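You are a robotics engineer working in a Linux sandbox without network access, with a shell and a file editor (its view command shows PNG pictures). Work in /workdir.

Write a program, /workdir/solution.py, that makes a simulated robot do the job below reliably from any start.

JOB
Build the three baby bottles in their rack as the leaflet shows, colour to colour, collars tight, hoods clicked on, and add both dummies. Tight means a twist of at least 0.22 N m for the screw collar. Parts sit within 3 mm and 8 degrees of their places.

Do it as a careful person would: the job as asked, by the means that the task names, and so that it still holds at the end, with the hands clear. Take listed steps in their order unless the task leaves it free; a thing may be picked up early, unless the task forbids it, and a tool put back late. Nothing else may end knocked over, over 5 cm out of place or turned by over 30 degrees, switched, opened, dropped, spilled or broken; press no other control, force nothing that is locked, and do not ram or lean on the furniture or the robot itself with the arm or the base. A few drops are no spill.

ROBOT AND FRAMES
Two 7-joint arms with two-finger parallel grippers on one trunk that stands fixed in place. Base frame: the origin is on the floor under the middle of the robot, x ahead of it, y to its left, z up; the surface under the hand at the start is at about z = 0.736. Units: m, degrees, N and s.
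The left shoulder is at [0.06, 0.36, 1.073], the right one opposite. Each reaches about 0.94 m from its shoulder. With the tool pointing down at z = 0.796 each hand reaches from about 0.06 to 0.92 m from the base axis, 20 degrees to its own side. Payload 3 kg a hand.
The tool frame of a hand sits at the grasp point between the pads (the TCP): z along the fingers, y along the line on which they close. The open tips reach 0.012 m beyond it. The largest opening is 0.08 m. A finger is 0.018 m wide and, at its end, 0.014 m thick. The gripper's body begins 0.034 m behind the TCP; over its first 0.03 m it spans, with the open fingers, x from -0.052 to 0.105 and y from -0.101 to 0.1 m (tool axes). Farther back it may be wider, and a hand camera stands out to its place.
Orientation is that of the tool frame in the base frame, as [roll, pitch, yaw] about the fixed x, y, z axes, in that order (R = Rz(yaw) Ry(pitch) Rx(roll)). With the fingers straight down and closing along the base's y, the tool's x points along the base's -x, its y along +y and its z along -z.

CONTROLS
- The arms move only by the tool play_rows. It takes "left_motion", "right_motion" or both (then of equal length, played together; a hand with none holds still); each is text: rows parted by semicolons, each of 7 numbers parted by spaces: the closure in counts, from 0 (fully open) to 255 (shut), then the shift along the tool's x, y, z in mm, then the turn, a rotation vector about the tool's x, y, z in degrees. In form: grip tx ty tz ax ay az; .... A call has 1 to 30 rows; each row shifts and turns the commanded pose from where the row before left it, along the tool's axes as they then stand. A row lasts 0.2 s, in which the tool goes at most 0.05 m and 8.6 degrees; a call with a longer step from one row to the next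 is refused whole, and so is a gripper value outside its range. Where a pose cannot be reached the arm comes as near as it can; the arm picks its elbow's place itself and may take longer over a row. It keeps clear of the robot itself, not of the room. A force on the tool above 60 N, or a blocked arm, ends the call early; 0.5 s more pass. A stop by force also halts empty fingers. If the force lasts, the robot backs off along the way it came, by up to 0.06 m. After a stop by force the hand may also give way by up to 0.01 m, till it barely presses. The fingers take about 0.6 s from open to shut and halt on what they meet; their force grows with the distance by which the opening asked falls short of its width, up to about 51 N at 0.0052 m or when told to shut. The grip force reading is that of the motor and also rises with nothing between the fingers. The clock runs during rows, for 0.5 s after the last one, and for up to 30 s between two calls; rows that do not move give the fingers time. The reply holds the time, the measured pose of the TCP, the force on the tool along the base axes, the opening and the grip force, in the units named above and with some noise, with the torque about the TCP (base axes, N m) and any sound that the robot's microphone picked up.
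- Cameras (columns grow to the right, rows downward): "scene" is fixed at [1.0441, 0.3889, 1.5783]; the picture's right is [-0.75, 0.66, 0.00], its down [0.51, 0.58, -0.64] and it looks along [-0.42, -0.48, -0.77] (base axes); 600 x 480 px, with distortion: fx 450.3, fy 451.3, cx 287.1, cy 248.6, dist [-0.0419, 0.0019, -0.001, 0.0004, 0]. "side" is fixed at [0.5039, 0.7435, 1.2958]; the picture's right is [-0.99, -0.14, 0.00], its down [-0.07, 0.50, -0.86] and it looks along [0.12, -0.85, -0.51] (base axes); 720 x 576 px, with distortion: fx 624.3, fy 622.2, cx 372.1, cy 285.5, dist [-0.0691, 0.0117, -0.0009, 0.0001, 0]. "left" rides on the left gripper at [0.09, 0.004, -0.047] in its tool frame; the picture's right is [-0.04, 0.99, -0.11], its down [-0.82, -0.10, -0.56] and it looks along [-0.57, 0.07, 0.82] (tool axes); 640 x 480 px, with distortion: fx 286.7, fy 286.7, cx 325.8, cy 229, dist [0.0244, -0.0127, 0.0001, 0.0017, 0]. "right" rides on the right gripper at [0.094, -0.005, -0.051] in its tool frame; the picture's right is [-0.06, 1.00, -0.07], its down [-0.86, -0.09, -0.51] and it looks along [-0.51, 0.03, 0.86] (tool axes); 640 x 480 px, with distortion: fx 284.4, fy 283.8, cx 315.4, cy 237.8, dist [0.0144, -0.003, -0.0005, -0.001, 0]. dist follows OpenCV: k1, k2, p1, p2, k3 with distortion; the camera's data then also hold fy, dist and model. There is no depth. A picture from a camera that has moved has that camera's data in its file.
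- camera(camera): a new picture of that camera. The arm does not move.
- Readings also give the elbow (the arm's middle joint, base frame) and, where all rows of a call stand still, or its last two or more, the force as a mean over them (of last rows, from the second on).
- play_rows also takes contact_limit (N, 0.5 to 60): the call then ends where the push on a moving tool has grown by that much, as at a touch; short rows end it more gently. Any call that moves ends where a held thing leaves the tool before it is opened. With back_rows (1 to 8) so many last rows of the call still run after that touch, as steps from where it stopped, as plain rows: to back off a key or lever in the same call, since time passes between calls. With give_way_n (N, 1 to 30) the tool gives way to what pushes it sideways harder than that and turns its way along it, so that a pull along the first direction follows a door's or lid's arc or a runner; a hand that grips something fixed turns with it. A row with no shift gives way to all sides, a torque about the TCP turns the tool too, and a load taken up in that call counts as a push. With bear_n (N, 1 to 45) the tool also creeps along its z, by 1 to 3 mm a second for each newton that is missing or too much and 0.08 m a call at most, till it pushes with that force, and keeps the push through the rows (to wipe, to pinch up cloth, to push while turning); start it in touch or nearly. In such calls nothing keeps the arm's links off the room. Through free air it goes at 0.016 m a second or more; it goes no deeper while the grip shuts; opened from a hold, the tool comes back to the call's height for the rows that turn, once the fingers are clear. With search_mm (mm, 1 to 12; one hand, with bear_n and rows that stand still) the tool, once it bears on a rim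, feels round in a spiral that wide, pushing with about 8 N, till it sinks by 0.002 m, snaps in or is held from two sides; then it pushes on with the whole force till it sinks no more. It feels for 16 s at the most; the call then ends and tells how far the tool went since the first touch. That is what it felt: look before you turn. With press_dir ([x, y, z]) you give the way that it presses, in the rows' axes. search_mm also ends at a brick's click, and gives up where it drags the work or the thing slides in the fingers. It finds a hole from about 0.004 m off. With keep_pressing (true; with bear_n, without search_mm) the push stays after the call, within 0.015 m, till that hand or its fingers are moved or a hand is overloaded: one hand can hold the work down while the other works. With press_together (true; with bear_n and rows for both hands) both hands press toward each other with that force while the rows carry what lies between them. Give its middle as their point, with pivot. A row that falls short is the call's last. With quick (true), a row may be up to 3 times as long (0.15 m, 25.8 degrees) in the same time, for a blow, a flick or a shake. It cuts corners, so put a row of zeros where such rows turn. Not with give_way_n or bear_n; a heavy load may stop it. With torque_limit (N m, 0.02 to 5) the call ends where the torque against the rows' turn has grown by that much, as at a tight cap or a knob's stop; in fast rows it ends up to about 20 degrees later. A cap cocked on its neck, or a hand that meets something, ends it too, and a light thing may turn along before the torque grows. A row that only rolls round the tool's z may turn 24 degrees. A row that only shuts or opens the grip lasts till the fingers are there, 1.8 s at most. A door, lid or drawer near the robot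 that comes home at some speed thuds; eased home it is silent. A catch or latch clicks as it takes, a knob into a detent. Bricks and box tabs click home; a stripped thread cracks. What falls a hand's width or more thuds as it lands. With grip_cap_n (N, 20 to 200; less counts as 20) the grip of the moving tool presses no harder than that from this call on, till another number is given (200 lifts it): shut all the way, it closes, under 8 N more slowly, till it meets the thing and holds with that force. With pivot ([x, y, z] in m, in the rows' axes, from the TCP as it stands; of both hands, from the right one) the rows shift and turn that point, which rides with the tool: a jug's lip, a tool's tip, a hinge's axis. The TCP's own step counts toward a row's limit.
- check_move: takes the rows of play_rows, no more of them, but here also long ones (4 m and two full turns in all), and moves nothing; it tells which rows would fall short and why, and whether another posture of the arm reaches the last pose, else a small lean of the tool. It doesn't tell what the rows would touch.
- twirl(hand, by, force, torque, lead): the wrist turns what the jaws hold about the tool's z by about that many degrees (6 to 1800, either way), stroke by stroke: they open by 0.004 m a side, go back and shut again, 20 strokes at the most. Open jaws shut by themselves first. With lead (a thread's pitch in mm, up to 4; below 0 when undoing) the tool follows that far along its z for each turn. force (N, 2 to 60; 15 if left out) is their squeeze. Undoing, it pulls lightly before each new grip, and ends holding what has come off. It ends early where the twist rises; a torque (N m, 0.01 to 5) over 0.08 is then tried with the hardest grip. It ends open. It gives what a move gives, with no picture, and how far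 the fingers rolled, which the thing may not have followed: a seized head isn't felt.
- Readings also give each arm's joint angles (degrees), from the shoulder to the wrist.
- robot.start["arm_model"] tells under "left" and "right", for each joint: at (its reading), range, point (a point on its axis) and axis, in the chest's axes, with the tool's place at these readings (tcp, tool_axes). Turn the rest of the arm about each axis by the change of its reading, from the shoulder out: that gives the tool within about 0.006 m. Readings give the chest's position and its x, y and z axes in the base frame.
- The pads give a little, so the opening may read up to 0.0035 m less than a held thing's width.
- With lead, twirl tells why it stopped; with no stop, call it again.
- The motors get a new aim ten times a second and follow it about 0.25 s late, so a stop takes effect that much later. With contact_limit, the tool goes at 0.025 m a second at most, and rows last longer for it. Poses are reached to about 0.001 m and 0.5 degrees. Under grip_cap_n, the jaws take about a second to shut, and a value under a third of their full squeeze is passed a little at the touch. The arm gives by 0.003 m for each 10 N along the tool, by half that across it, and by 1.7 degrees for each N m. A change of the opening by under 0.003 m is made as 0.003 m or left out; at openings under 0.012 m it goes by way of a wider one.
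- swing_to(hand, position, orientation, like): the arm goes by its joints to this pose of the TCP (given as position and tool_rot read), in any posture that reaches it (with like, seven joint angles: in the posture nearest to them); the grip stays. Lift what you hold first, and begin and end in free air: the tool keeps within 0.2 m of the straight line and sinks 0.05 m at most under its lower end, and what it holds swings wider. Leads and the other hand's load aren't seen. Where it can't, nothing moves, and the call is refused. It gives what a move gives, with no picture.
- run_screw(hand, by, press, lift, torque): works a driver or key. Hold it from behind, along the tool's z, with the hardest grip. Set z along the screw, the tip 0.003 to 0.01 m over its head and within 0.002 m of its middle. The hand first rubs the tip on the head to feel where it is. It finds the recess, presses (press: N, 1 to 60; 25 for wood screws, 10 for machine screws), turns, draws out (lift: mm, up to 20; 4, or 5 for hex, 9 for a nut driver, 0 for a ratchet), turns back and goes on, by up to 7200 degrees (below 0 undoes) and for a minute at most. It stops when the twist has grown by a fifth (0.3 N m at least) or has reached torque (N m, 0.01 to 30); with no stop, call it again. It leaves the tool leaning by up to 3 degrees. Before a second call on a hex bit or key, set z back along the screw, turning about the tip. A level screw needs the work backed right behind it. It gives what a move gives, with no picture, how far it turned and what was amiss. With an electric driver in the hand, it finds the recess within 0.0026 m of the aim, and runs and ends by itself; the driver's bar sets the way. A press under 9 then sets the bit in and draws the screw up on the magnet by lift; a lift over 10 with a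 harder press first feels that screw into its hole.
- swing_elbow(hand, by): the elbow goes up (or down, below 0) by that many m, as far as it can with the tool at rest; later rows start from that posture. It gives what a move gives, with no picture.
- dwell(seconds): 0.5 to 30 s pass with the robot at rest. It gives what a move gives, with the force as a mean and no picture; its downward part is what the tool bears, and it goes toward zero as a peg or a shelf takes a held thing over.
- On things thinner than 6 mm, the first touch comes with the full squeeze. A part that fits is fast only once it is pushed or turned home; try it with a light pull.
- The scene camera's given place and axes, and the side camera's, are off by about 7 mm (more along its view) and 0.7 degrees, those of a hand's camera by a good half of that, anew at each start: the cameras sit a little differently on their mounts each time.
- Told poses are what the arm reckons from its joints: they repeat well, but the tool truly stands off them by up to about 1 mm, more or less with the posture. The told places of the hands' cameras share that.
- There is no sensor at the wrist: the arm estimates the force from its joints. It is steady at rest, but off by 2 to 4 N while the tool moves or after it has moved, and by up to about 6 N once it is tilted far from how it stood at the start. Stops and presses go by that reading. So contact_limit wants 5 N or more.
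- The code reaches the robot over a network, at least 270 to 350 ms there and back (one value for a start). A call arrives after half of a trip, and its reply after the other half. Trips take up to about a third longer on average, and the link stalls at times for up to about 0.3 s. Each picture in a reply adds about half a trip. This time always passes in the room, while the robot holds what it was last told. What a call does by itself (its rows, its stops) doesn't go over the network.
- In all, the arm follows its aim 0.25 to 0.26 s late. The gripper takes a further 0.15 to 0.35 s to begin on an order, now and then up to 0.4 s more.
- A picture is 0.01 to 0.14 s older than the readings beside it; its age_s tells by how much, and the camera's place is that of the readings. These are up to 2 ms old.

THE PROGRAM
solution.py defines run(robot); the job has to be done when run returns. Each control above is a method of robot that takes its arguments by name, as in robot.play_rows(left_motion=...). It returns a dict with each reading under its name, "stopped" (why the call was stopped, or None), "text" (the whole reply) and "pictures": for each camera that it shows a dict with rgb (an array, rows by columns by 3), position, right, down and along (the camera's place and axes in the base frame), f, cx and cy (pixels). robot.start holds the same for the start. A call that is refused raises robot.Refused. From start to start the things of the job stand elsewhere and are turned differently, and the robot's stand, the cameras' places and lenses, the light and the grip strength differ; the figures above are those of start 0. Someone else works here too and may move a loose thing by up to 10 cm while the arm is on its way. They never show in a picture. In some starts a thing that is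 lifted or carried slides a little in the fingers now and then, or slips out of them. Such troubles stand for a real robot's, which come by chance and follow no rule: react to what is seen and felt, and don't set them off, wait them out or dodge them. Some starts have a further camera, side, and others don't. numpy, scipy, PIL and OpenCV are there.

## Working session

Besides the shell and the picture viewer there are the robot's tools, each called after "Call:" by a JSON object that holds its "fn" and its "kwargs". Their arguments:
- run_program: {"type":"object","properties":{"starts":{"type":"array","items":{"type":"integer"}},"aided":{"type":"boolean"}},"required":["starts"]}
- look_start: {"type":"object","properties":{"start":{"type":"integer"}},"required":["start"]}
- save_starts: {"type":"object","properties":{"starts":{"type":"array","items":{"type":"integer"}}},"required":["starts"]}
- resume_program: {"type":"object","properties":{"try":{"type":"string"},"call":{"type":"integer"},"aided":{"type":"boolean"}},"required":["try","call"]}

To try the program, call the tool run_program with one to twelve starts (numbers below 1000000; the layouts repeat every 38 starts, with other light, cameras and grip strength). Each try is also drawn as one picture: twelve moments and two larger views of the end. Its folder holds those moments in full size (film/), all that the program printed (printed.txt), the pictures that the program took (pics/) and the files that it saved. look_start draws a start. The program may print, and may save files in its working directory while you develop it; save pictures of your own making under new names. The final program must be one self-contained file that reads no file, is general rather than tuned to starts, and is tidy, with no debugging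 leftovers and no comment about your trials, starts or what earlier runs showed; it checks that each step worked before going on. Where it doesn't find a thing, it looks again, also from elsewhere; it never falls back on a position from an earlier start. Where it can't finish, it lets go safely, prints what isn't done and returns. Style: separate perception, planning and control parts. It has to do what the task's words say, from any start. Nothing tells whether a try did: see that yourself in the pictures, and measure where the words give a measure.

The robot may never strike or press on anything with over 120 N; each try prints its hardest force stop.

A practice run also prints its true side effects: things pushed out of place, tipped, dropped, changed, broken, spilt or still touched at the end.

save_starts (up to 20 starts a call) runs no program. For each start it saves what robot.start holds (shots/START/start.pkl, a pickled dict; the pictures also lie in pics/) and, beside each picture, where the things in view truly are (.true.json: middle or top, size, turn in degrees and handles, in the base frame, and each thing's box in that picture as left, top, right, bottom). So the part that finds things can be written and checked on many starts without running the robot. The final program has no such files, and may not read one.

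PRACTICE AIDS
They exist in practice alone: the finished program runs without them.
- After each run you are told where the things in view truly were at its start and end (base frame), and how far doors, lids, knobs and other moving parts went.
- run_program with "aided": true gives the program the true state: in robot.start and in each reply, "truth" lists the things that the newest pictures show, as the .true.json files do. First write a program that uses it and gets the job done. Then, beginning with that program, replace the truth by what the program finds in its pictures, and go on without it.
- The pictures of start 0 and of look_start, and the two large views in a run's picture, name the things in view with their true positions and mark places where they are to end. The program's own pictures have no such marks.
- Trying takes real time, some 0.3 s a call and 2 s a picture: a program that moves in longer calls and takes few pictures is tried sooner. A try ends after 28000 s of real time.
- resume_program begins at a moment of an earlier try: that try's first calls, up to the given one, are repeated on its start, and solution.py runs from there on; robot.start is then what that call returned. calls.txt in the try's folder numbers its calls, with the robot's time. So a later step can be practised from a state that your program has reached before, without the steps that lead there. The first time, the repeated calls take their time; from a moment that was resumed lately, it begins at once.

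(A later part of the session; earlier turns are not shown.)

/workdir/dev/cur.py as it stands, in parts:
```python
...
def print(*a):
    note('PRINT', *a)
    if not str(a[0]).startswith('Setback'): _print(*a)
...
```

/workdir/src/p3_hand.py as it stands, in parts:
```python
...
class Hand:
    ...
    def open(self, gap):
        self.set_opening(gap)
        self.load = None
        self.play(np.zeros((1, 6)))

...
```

Call:
{"fn": "run_program", "kwargs": {"starts": [140,141,142,143,144,145,146,147,148,149], "aided": false}}

```text
start 140: the program ran to its end; ended at 1141 s after 601 calls; force stops 0; side effects: none; picture: runs/039_start140/film.png
truly, at the start (base frame, m): bottle rack middle [0.643, -0.083, 0.763], turned -96.0 degrees; baby bottle middle [0.504, 0.164, 0.798], turned 40.0 degrees; air vent middle [0.649, 0.099, 0.776], turned -59.0 degrees; bottle teat middle [0.645, 0.383, 0.764], turned -25.0 degrees; baby bottle middle [0.528, -0.027, 0.798], turned 112.0 degrees; air vent middle [0.589, -0.256, 0.776], turned 28.0 degrees; bottle teat middle [0.709, 0.426, 0.764], turned -85.0 degrees; baby bottle middle [0.801, 0.174, 0.798], turned 6.0 degrees; air vent middle [0.761, -0.438, 0.776], turned 11.0 degrees; bottle teat middle [0.551, 0.276, 0.764], turned -178.0 degrees; baby dummy middle [0.495, -0.305, 0.767], turned -76.0 degrees; baby dummy middle [0.853, -0.288, 0.767], turned 129.0 degrees; screw collar middle [0.445, -0.417, 0.758], turned 104.0 degrees; bottle hood middle [0.557, -0.472, 0.765], turned -119.0 degrees; screw collar middle [0.507, -0.17, 0.758], turned -80.0 degrees; bottle hood middle [0.438, 0.082, 0.765], turned 10.0 degrees
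truly, at the end (base frame, m): bottle rack middle [0.647, -0.081, 0.763], turned -97.0 degrees; baby bottle middle [0.679, 0.004, 0.805], turned -162.0 degrees; air vent middle [0.678, 0.004, 0.842], turned 98.0 degrees; baby bottle middle [0.667, -0.084, 0.805], turned -90.0 degrees; air vent middle [0.658, -0.171, 0.842], turned -179.0 degrees; baby bottle middle [0.658, -0.172, 0.805], turned 146.0 degrees; air vent middle [0.667, -0.084, 0.842], turned -156.0 degrees; bottle teat middle [0.667, -0.084, 0.878], turned -67.0 degrees; baby dummy middle [0.609, -0.122, 0.777], turned -5.0 degrees; baby dummy middle [0.62, -0.034, 0.777], turned 122.0 degrees; screw collar middle [0.679, 0.004, 0.857], turned 60.0 degrees; bottle hood middle [0.679, 0.004, 0.882], turned -50.0 degrees; screw collar middle [0.667, -0.084, 0.857], turned -154.0 degrees; bottle hood middle [0.667, -0.084, 0.882], turned -21.0 degrees; screw collar middle [0.658, -0.172, 0.857], turned -121.0 degrees; bottle hood middle [0.658, -0.172, 0.882], turned -131.0 degrees
Setback with the hood at the yellow ring: the part is not where it was.
All three bottles are built and both dummies are in.

start 141: the program ran to its end; ended at 1123 s after 567 calls; force stops 0; side effects: none; picture: runs/039_start141/film.png
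truly, at the start (base frame, m): bottle rack middle [0.562, -0.054, 0.748], turned 106.0 degrees; baby bottle middle [0.382, 0.026, 0.781], turned 1.0 degrees; air vent middle [0.688, -0.233, 0.76], turned 145.0 degrees; bottle teat middle [0.469, 0.32, 0.749], turned 32.0 degrees; baby bottle middle [0.828, 0.144, 0.781], turned 83.0 degrees; air vent middle [0.429, -0.186, 0.76], turned -108.0 degrees; bottle teat middle [0.409, 0.166, 0.749], turned -138.0 degrees; baby bottle middle [0.667, 0.305, 0.781], turned 118.0 degrees; air vent middle [0.516, -0.5, 0.76], turned 48.0 degrees; bottle teat middle [0.691, -0.133, 0.749], turned -87.0 degrees; baby dummy middle [0.344, -0.396, 0.752], turned 59.0 degrees; baby dummy middle [0.741, -0.577, 0.752], turned 93.0 degrees; screw collar middle [0.516, -0.362, 0.743], turned -51.0 degrees; bottle hood middle [0.685, -0.49, 0.75], turned -69.0 degrees; screw collar middle [0.379, -0.326, 0.743], turned -93.0 degrees; bottle hood middle [0.403, -0.065, 0.75], turned 160.0 degrees
truly, at the end (base frame, m): bottle rack middle [0.562, -0.052, 0.748], turned 106.0 degrees; baby bottle middle [0.567, -0.14, 0.788], turned 152.0 degrees; air vent middle [0.543, -0.057, 0.824], turned 8.0 degrees; bottle teat middle [0.544, -0.056, 0.859], turned 165.0 degrees; baby bottle middle [0.543, -0.057, 0.788], turned -102.0 degrees; air vent middle [0.567, -0.139, 0.824], turned 63.0 degrees; bottle teat middle [0.519, 0.024, 0.859], turned -25.0 degrees; baby bottle middle [0.52, 0.024, 0.788], turned -116.0 degrees; air vent middle [0.52, 0.024, 0.824], turned -70.0 degrees; bottle teat middle [0.567, -0.139, 0.859], turned 87.0 degrees; baby dummy middle [0.581, -0.003, 0.761], turned 69.0 degrees; baby dummy middle [0.604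, -0.085, 0.761], turned -110.0 degrees; screw collar middle [0.567, -0.14, 0.839], turned -99.0 degrees; bottle hood middle [0.567, -0.14, 0.863], turned -169.0 degrees; screw collar middle [0.543, -0.057, 0.839], turned -86.0 degrees; bottle hood middle [0.543, -0.057, 0.863], turned 177.0 degrees
All three bottles are built and both dummies are in.

start 142: the program ran to its end; ended at 1289 s after 613 calls; force stops 0; side effects: none; picture: runs/039_start142/film.png
truly, at the start (base frame, m): bottle rack middle [0.581, 0.265, 0.754], turned -84.0 degrees; baby bottle middle [0.707, 0.376, 0.79], turned 15.0 degrees; air vent middle [0.746, 0.285, 0.767], turned -146.0 degrees; bottle teat middle [0.543, 0.518, 0.755], turned 99.0 degrees; baby bottle middle [0.429, 0.206, 0.79], turned 2.0 degrees; air vent middle [0.882, 0.074, 0.767], turned 112.0 degrees; bottle teat middle [0.704, 0.619, 0.755], turned 55.0 degrees; baby bottle middle [0.395, 0.696, 0.79], turned 152.0 degrees; air vent middle [0.695, 0.256, 0.767], turned -177.0 degrees; bottle teat middle [0.467, 0.55, 0.755], turned 124.0 degrees; baby dummy middle [0.728, 0.187, 0.758], turned 171.0 degrees; baby dummy middle [0.547, -0.182, 0.758], turned -118.0 degrees; screw collar middle [0.544, -0.091, 0.749], turned -111.0 degrees; bottle hood middle [0.864, -0.203, 0.756], turned 10.0 degrees; screw collar middle [0.854, -0.087, 0.749], turned 75.0 degrees; bottle hood middle [0.478, 0.114, 0.756], turned -124.0 degrees
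truly, at the end (base frame, m): bottle rack middle [0.582, 0.265, 0.754], turned -84.0 degrees; baby bottle middle [0.594, 0.358, 0.797], turned 97.0 degrees; air vent middle [0.595, 0.358, 0.834], turned -78.0 degrees; bottle teat middle [0.603, 0.267, 0.872], turned 116.0 degrees; baby bottle middle [0.603, 0.267, 0.797], turned 91.0 degrees; air vent middle [0.614, 0.176, 0.834], turned -10.0 degrees; bottle teat middle [0.595, 0.358, 0.872], turned 104.0 degrees; baby bottle middle [0.614, 0.176, 0.797], turned 178.0 degrees; air vent middle [0.603, 0.267, 0.834], turned 11.0 degrees; bottle teat middle [0.614, 0.176, 0.872], turned 132.0 degrees; baby dummy middle [0.554, 0.216, 0.768], turned -60.0 degrees; baby dummy middle [0.544, 0.307, 0.768], turned 53.0 degrees; screw collar middle [0.594, 0.358, 0.85], turned -111.0 degrees; bottle hood middle [0.594, 0.358, 0.876], turned 100.0 degrees; screw collar middle [0.603, 0.267, 0.85], turned 74.0 degrees; bottle hood middle [0.603, 0.267, 0.876], turned -164.0 degrees
Setback with the vent at the yellow ring: the part is not where it was.
All three bottles are built and both dummies are in.

start 143: the program ran to its end; ended at 1202 s after 617 calls; force stops 0; side effects: none; picture: runs/039_start143/film.png
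truly, at the start (base frame, m): bottle rack middle [0.604, -0.134, 0.753], turned -101.0 degrees; baby bottle middle [0.528, 0.12, 0.791], turned 147.0 degrees; air vent middle [0.802, -0.48, 0.767], turned 43.0 degrees; bottle teat middle [0.507, 0.341, 0.754], turned 81.0 degrees; baby bottle middle [0.492, 0.02, 0.791], turned -60.0 degrees; air vent middle [0.56, -0.529, 0.767], turned -5.0 degrees; bottle teat middle [0.656, 0.098, 0.754], turned 143.0 degrees; baby bottle middle [0.788, 0.201, 0.791], turned -145.0 degrees; air vent middle [0.756, -0.189, 0.767], turned -5.0 degrees; bottle teat middle [0.494, -0.087, 0.754], turned 19.0 degrees; baby dummy middle [0.396, -0.262, 0.757], turned 138.0 degrees; baby dummy middle [0.523, -0.434, 0.757], turned 46.0 degrees; screw collar middle [0.492, -0.627, 0.747], turned -37.0 degrees; bottle hood middle [0.669, -0.615, 0.755], turned 0.0 degrees; screw collar middle [0.42, -0.347, 0.747], turned 141.0 degrees; bottle hood middle [0.466, -0.166, 0.755], turned -57.0 degrees
truly, at the end (base frame, m): bottle rack middle [0.607, -0.135, 0.753], turned -101.0 degrees; baby bottle middle [0.646, -0.044, 0.798], turned 7.0 degrees; air vent middle [0.61, -0.235, 0.839], turned -120.0 degrees; baby bottle middle [0.629, -0.139, 0.798], turned 108.0 degrees; air vent middle [0.629, -0.138, 0.839], turned -162.0 degrees; bottle teat middle [0.646, -0.044, 0.879], turned 13.0 degrees; baby bottle middle [0.61, -0.234, 0.798], turned 16.0 degrees; air vent middle [0.646, -0.044, 0.839], turned 175.0 degrees; bottle teat middle [0.629, -0.138, 0.879], turned -138.0 degrees; baby dummy middle [0.581, -0.081, 0.768], turned -152.0 degrees; baby dummy middle [0.563, -0.176, 0.768], turned -104.0 degrees; screw collar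 middle [0.646, -0.044, 0.856], turned -43.0 degrees; bottle hood middle [0.646, -0.044, 0.884], turned 39.0 degrees; screw collar middle [0.629, -0.139, 0.856], turned 126.0 degrees; bottle hood middle [0.629, -0.139, 0.884], turned -57.0 degrees; screw collar middle [0.61, -0.234, 0.856], turned 57.0 degrees
Setback with the vent at the blue ring: the part does not sit right.
Setback with the teat at the yellow ring: the part is not where it was.
All three bottles are built and both dummies are in.

start 144: the program ran to its end; ended at 1097 s after 558 calls; force stops 0; side effects: none; picture: runs/039_start144/film.png
truly, at the start (base frame, m): bottle rack middle [0.727, 0.035, 0.757], turned 42.0 degrees; baby bottle middle [0.484, 0.232, 0.792], turned 58.0 degrees; air vent middle [0.682, -0.133, 0.77], turned -155.0 degrees; bottle teat middle [0.749, 0.23, 0.758], turned -174.0 degrees; baby bottle middle [0.614, 0.294, 0.792], turned -16.0 degrees; air vent middle [0.526, -0.226, 0.77], turned -110.0 degrees; bottle teat middle [0.816, 0.263, 0.758], turned 104.0 degrees; baby bottle middle [0.716, 0.364, 0.792], turned -81.0 degrees; air vent middle [0.762, -0.245, 0.775], turned 22.0 degrees; bottle teat middle [0.678, 0.469, 0.758], turned -72.0 degrees; baby dummy middle [0.672, -0.519, 0.761], turned -119.0 degrees; baby dummy middle [0.924, -0.201, 0.761], turned 47.0 degrees; screw collar middle [0.461, -0.346, 0.752], turned -1.0 degrees; bottle hood middle [0.552, -0.297, 0.759], turned -158.0 degrees; screw collar middle [0.597, -0.429, 0.752], turned -149.0 degrees; bottle hood middle [0.646, -0.286, 0.759], turned -154.0 degrees
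truly, at the end (base frame, m): bottle rack middle [0.728, 0.036, 0.757], turned 42.0 degrees; baby bottle middle [0.648, -0.007, 0.799], turned -146.0 degrees; air vent middle [0.647, -0.006, 0.836], turned -10.0 degrees; baby bottle middle [0.714, 0.052, 0.799], turned 65.0 degrees; air vent middle [0.78, 0.11, 0.836], turned -108.0 degrees; bottle teat middle [0.648, -0.006, 0.873], turned -124.0 degrees; baby bottle middle [0.78, 0.11, 0.799], turned 68.0 degrees; air vent middle [0.714, 0.052, 0.836], turned -171.0 degrees; bottle teat middle [0.78, 0.11, 0.873], turned 23.0 degrees; baby dummy middle [0.717, -0.018, 0.771], turned -149.0 degrees; baby dummy middle [0.782, 0.041, 0.771], turned 160.0 degrees; screw collar middle [0.648, -0.007, 0.851], turned 10.0 degrees; bottle hood middle [0.648, -0.007, 0.877], turned -128.0 degrees; screw collar middle [0.714, 0.052, 0.851], turned -173.0 degrees; bottle hood middle [0.714, 0.052, 0.877], turned -113.0 degrees; screw collar middle [0.78, 0.11, 0.851], turned -73.0 degrees
All three bottles are built and both dummies are in.

start 145: the program ran to its end; ended at 1165 s after 578 calls; force stops 0; side effects: none; picture: runs/039_start145/film.png
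truly, at the start (base frame, m): bottle rack middle [0.721, 0.033, 0.761], turned 136.0 degrees; baby bottle middle [0.814, 0.343, 0.799], turned 176.0 degrees; air vent middle [0.742, -0.314, 0.775], turned 173.0 degrees; bottle teat middle [0.517, 0.134, 0.762], turned 69.0 degrees; baby bottle middle [0.589, 0.377, 0.799], turned -103.0 degrees; air vent middle [0.882, -0.271, 0.775], turned -2.0 degrees; bottle teat middle [0.853, 0.271, 0.762], turned -72.0 degrees; baby bottle middle [0.722, 0.227, 0.799], turned 12.0 degrees; air vent middle [0.727, -0.144, 0.775], turned -150.0 degrees; bottle teat middle [0.562, 0.226, 0.762], turned -97.0 degrees; baby dummy middle [0.735, -0.536, 0.765], turned 137.0 degrees; baby dummy middle [0.791, -0.387, 0.77], turned -41.0 degrees; screw collar middle [0.693, -0.263, 0.755], turned 158.0 degrees; bottle hood middle [0.669, -0.461, 0.763], turned 93.0 degrees; screw collar middle [0.534, -0.066, 0.755], turned -21.0 degrees; bottle hood middle [0.577, -0.361, 0.763], turned 113.0 degrees
truly, at the end (base frame, m): bottle rack middle [0.721, 0.034, 0.761], turned 136.0 degrees; baby bottle middle [0.774, -0.048, 0.806], turned -88.0 degrees; air vent middle [0.705, 0.018, 0.846], turned -64.0 degrees; bottle teat middle [0.775, -0.048, 0.886], turned 117.0 degrees; baby bottle middle [0.705, 0.018, 0.806], turned -25.0 degrees; air vent middle [0.636, 0.084, 0.846], turned 106.0 degrees; bottle teat middle [0.636, 0.085, 0.886], turned -53.0 degrees; baby bottle middle [0.636, 0.085, 0.806], turned 62.0 degrees; air vent middle [0.774, -0.048, 0.846], turned -37.0 degrees; bottle teat middle [0.705, 0.018, 0.886], turned -2.0 degrees; baby dummy middle [0.781, 0.027, 0.776], turned 107.0 degrees; baby dummy middle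 [0.711, 0.092, 0.776], turned -121.0 degrees; screw collar middle [0.774, -0.048, 0.863], turned 159.0 degrees; bottle hood middle [0.774, -0.048, 0.89], turned -136.0 degrees; screw collar middle [0.705, 0.018, 0.863], turned -49.0 degrees; bottle hood middle [0.705, 0.018, 0.89], turned 163.0 degrees
All three bottles are built and both dummies are in.

start 146: the program ran to its end; ended at 1124 s after 577 calls; force stops 0; side effects: none; picture: runs/039_start146/film.png
truly, at the start (base frame, m): bottle rack middle [0.479, 0.283, 0.757], turned -77.0 degrees; baby bottle middle [0.326, 0.526, 0.794], turned -36.0 degrees; air vent middle [0.49, 0.031, 0.77], turned -134.0 degrees; bottle teat middle [0.632, 0.297, 0.758], turned 100.0 degrees; baby bottle middle [0.584, 0.776, 0.794], turned 34.0 degrees; air vent middle [0.767, -0.031, 0.77], turned 176.0 degrees; bottle teat middle [0.594, 0.019, 0.758], turned -53.0 degrees; baby bottle middle [0.603, 0.404, 0.794], turned 44.0 degrees; air vent middle [0.83, 0.005, 0.776], turned -147.0 degrees; bottle teat middle [0.728, 0.312, 0.758], turned 134.0 degrees; baby dummy middle [0.603, 0.118, 0.761], turned -162.0 degrees; baby dummy middle [0.678, -0.025, 0.761], turned 172.0 degrees; screw collar middle [0.564, 0.471, 0.751], turned -15.0 degrees; bottle hood middle [0.89, 0.177, 0.759], turned 92.0 degrees; screw collar middle [0.381, 0.746, 0.751], turned -107.0 degrees; bottle hood middle [0.631, -0.099, 0.759], turned -142.0 degrees
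truly, at the end (base frame, m): bottle rack middle [0.479, 0.283, 0.757], turned -77.0 degrees; baby bottle middle [0.481, 0.382, 0.802], turned 45.0 degrees; air vent middle [0.48, 0.382, 0.842], turned 18.0 degrees; bottle teat middle [0.524, 0.194, 0.882], turned -177.0 degrees; baby bottle middle [0.502, 0.288, 0.802], turned 48.0 degrees; air vent middle [0.502, 0.288, 0.842], turned -94.0 degrees; bottle teat middle [0.503, 0.288, 0.882], turned 23.0 degrees; baby bottle middle [0.524, 0.195, 0.802], turned 91.0 degrees; air vent middle [0.524, 0.194, 0.842], turned 165.0 degrees; bottle teat middle [0.481, 0.382, 0.882], turned -104.0 degrees; baby dummy middle [0.457, 0.228, 0.771], turned 128.0 degrees; baby dummy middle [0.434, 0.323, 0.771], turned 132.0 degrees; screw collar middle [0.481, 0.382, 0.859], turned -103.0 degrees; bottle hood middle [0.481, 0.382, 0.886], turned -108.0 degrees; screw collar middle [0.502, 0.288, 0.859], turned 79.0 degrees; bottle hood middle [0.502, 0.288, 0.886], turned -101.0 degrees
All three bottles are built and both dummies are in.

start 147: the program ran to its end; ended at 1219 s after 584 calls; force stops 0; side effects: none; picture: runs/039_start147/film.png
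truly, at the start (base frame, m): bottle rack middle [0.504, 0.043, 0.752], turned 12.0 degrees; baby bottle middle [0.464, 0.306, 0.787], turned 122.0 degrees; air vent middle [0.44, -0.325, 0.764], turned 178.0 degrees; bottle teat middle [0.796, 0.445, 0.753], turned 129.0 degrees; baby bottle middle [0.766, 0.341, 0.787], turned 66.0 degrees; air vent middle [0.716, -0.05, 0.764], turned -105.0 degrees; bottle teat middle [0.453, 0.375, 0.753], turned -134.0 degrees; baby bottle middle [0.718, 0.202, 0.787], turned 16.0 degrees; air vent middle [0.74, -0.231, 0.764], turned -110.0 degrees; bottle teat middle [0.551, 0.428, 0.753], turned -103.0 degrees; baby dummy middle [0.575, -0.313, 0.755], turned 73.0 degrees; baby dummy middle [0.481, -0.129, 0.755], turned -92.0 degrees; screw collar middle [0.492, -0.233, 0.746], turned 4.0 degrees; bottle hood middle [0.381, -0.267, 0.754], turned -94.0 degrees; screw collar middle [0.687, -0.439, 0.746], turned -133.0 degrees; bottle hood middle [0.509, 0.156, 0.754], turned -99.0 degrees
truly, at the end (base frame, m): bottle rack middle [0.504, 0.044, 0.752], turned 11.0 degrees; baby bottle middle [0.412, 0.047, 0.794], turned 149.0 degrees; air vent middle [0.587, 0.082, 0.831], turned -48.0 degrees; bottle teat middle [0.413, 0.047, 0.868], turned 172.0 degrees; baby bottle middle [0.5, 0.064, 0.794], turned -59.0 degrees; air vent middle [0.413, 0.047, 0.831], turned -30.0 degrees; bottle teat middle [0.587, 0.082, 0.868], turned 72.0 degrees; baby bottle middle [0.588, 0.082, 0.794], turned -94.0 degrees; air vent middle [0.5, 0.064, 0.831], turned -161.0 degrees; bottle teat middle [0.5, 0.064, 0.868], turned 95.0 degrees; baby dummy middle [0.467, 0.003, 0.765], turned -6.0 degrees; baby dummy middle [0.555,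 0.02, 0.765], turned -173.0 degrees; screw collar middle [0.412, 0.047, 0.847], turned -126.0 degrees; bottle hood middle [0.412, 0.047, 0.873], turned -75.0 degrees; screw collar middle [0.5, 0.064, 0.847], turned -150.0 degrees; bottle hood middle [0.5, 0.064, 0.873], turned -70.0 degrees
Setback with the vent at the yellow ring: the part slipped out of the fingers.
Setback with dummy 2: the part slipped out of the fingers.
All three bottles are built and both dummies are in.

start 148: the program ran to its end; ended at 1178 s after 600 calls; force stops 0; side effects: none; picture: runs/039_start148/film.png
truly, at the start (base frame, m): bottle rack middle [0.559, 0.124, 0.765], turned -180.0 degrees; baby bottle middle [0.562, 0.312, 0.798], turned -26.0 degrees; air vent middle [0.782, 0.039, 0.777], turned -126.0 degrees; bottle teat middle [0.478, 0.545, 0.765], turned 46.0 degrees; baby bottle middle [0.391, 0.314, 0.798], turned -82.0 degrees; air vent middle [0.817, -0.085, 0.777], turned 40.0 degrees; bottle teat middle [0.438, 0.414, 0.765], turned -49.0 degrees; baby bottle middle [0.742, 0.612, 0.798], turned -168.0 degrees; air vent middle [0.47, -0.057, 0.777], turned -120.0 degrees; bottle teat middle [0.509, 0.393, 0.765], turned -94.0 degrees; baby dummy middle [0.648, -0.012, 0.768], turned -122.0 degrees; baby dummy middle [0.91, -0.132, 0.768], turned -59.0 degrees; screw collar middle [0.46, -0.114, 0.759], turned 93.0 degrees; bottle hood middle [0.89, -0.262, 0.767], turned 44.0 degrees; screw collar middle [0.568, -0.188, 0.759], turned 59.0 degrees; bottle hood middle [0.747, 0.169, 0.767], turned -138.0 degrees
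truly, at the end (base frame, m): bottle rack middle [0.56, 0.124, 0.765], turned 180.0 degrees; baby bottle middle [0.648, 0.103, 0.805], turned 73.0 degrees; air vent middle [0.56, 0.104, 0.841], turned -82.0 degrees; baby bottle middle [0.561, 0.104, 0.805], turned -20.0 degrees; air vent middle [0.474, 0.104, 0.841], turned -171.0 degrees; bottle teat middle [0.473, 0.105, 0.877], turned 6.0 degrees; baby bottle middle [0.473, 0.104, 0.805], turned -106.0 degrees; air vent middle [0.648, 0.103, 0.841], turned 13.0 degrees; bottle teat middle [0.561, 0.103, 0.877], turned -33.0 degrees; baby dummy middle [0.604, 0.155, 0.778], turned 107.0 degrees; baby dummy middle [0.517, 0.157, 0.778], turned -128.0 degrees; screw collar middle [0.648, 0.103, 0.857], turned 27.0 degrees; bottle hood middle [0.648, 0.103, 0.881], turned 74.0 degrees; screw collar middle [0.561, 0.104, 0.857], turned 4.0 degrees; bottle hood middle [0.561, 0.104, 0.881], turned -168.0 degrees; screw collar middle [0.473, 0.104, 0.857], turned 109.0 degrees
All three bottles are built and both dummies are in.

start 149: the program ran to its end; ended at 1310 s after 630 calls; force stops 0; side effects: none; picture: runs/039_start149/film.png
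truly, at the start (base frame, m): bottle rack middle [0.584, 0.256, 0.761], turned 97.0 degrees; baby bottle middle [0.373, 0.25, 0.795], turned -108.0 degrees; air vent middle [0.791, -0.076, 0.773], turned -100.0 degrees; bottle teat middle [0.46, 0.639, 0.762], turned 133.0 degrees; baby bottle middle [0.527, 0.508, 0.795], turned -92.0 degrees; air vent middle [0.561, -0.054, 0.773], turned 18.0 degrees; bottle teat middle [0.494, 0.429, 0.762], turned 12.0 degrees; baby bottle middle [0.325, 0.492, 0.795], turned -42.0 degrees; air vent middle [0.411, -0.02, 0.773], turned 121.0 degrees; bottle teat middle [0.466, 0.118, 0.762], turned -43.0 degrees; baby dummy middle [0.745, -0.204, 0.76], turned 10.0 degrees; baby dummy middle [0.872, -0.184, 0.765], turned 37.0 degrees; screw collar middle [0.558, -0.18, 0.756], turned -134.0 degrees; bottle hood middle [0.485, -0.008, 0.763], turned -34.0 degrees; screw collar middle [0.766, -0.359, 0.756], turned 54.0 degrees; bottle hood middle [0.525, -0.354, 0.763], turned 45.0 degrees
truly, at the end (base frame, m): bottle rack middle [0.585, 0.256, 0.761], turned 97.0 degrees; baby bottle middle [0.576, 0.167, 0.802], turned -81.0 degrees; air vent middle [0.554, 0.34, 0.838], turned 169.0 degrees; bottle teat middle [0.566, 0.254, 0.874], turned 108.0 degrees; baby bottle middle [0.565, 0.254, 0.802], turned -76.0 degrees; air vent middle [0.576, 0.166, 0.838], turned 96.0 degrees; bottle teat middle [0.554, 0.341, 0.874], turned 57.0 degrees; baby bottle middle [0.555, 0.34, 0.802], turned -54.0 degrees; air vent middle [0.566, 0.254, 0.838], turned -163.0 degrees; bottle teat middle [0.576, 0.166, 0.874], turned -26.0 degrees; baby dummy middle [0.623, 0.217, 0.774], turned -46.0 degrees; baby dummy middle [0.612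, 0.303, 0.774], turned 85.0 degrees; screw collar middle [0.576, 0.167, 0.854], turned -127.0 degrees; bottle hood middle [0.576, 0.167, 0.878], turned -19.0 degrees; screw collar middle [0.565, 0.254, 0.854], turned 38.0 degrees; bottle hood middle [0.565, 0.254, 0.878], turned -75.0 degrees
Setback with dummy 1: the part is not where it was.
All three bottles are built and both dummies are in.
```

```bash
cd /workdir; ls runs/039_start140 runs/039_start140/film; ls runs/039_start140/pics | tail -4; python3 -c "
from PIL import Image; print(Image.open('runs/039_start140/film.png').size)
import glob
for f in sorted(glob.glob('runs/039_start140/film/*.png'))[-3:]: print(f, Image.open(f).size)"; tail -5 runs/039_start140/calls.txt | cut -c1-250
```

```text
runs/039_start140:
calls.txt
film
film.png
pics
printed.txt
solution.py

runs/039_start140/film:
00_0s.png
01_39s.png
02_89s.png
03_138s.png
04_191s.png
05_270s.png
06_376s.png
07_523s.png
08_717s.png
09_840s.png
10_987s.png
11_1141s.png
651_left.json
651_left.png
654_left.json
654_left.png
(1280, 1000)
runs/039_start140/film/09_840s.png (640, 400)
runs/039_start140/film/10_987s.png (640, 400)
runs/039_start140/film/11_1141s.png (640, 400)
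597 1126.9 s camera
598 1128.8 s swing_elbow
599 1133.7 s play_rows
600 1134.1 s camera
601 1140.4 s play_rows
```

View /workdir/runs/039_start140/film.png

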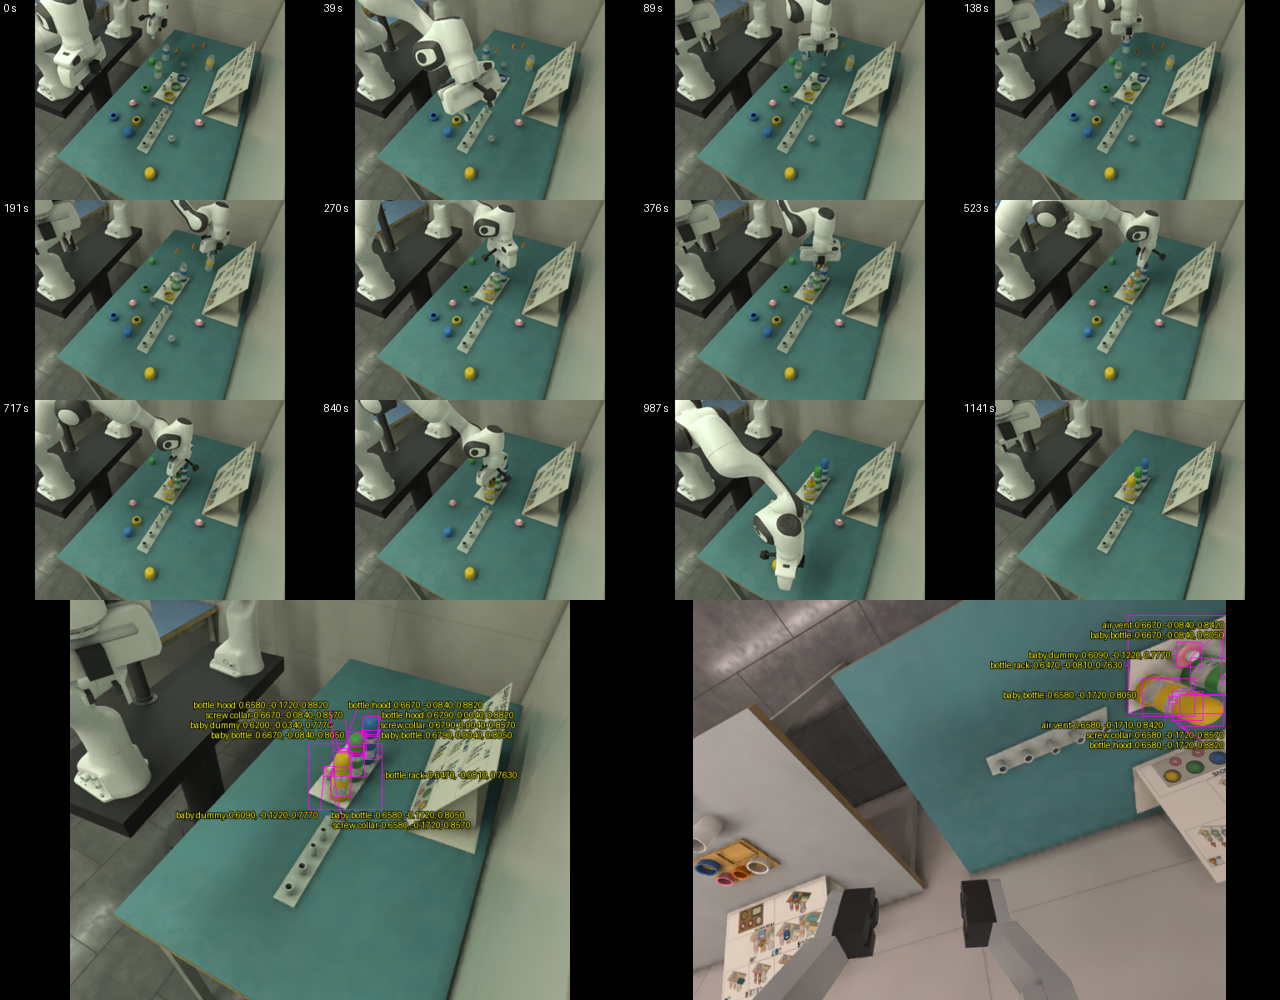

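```bash
cd /workdir; cat > dev/endm.py <<'E'
import sys,glob,cv2,numpy as np
rows=[]
for d in sorted(glob.glob(f'/workdir/runs/{sys.argv[1]}_start*')):
    fs=sorted([f for f in glob.glob(d+'/pics/*.png') if 'left' in f or 'right' in f],key=lambda f:int(f.split('/')[-1].split('_')[0]))
    for f in (fs[-3],fs[-1]):
        im=cv2.imread(f)[20:330,150:490]; im=cv2.resize(im,(400,365),interpolation=cv2.INTER_CUBIC)
        cv2.putText(im,d.split('start')[1],(4,20),0,0.7,(0,0,255),2); rows.append(im)
while len(rows)%4: rows.append(0*rows[0])
cv2.imwrite('/workdir/pics/end.png',np.vstack([np.hstack(rows[i:i+4]) for i in range(0,len(rows),4)]))
E
python3 dev/endm.py 039
```

```text
(no output)
```

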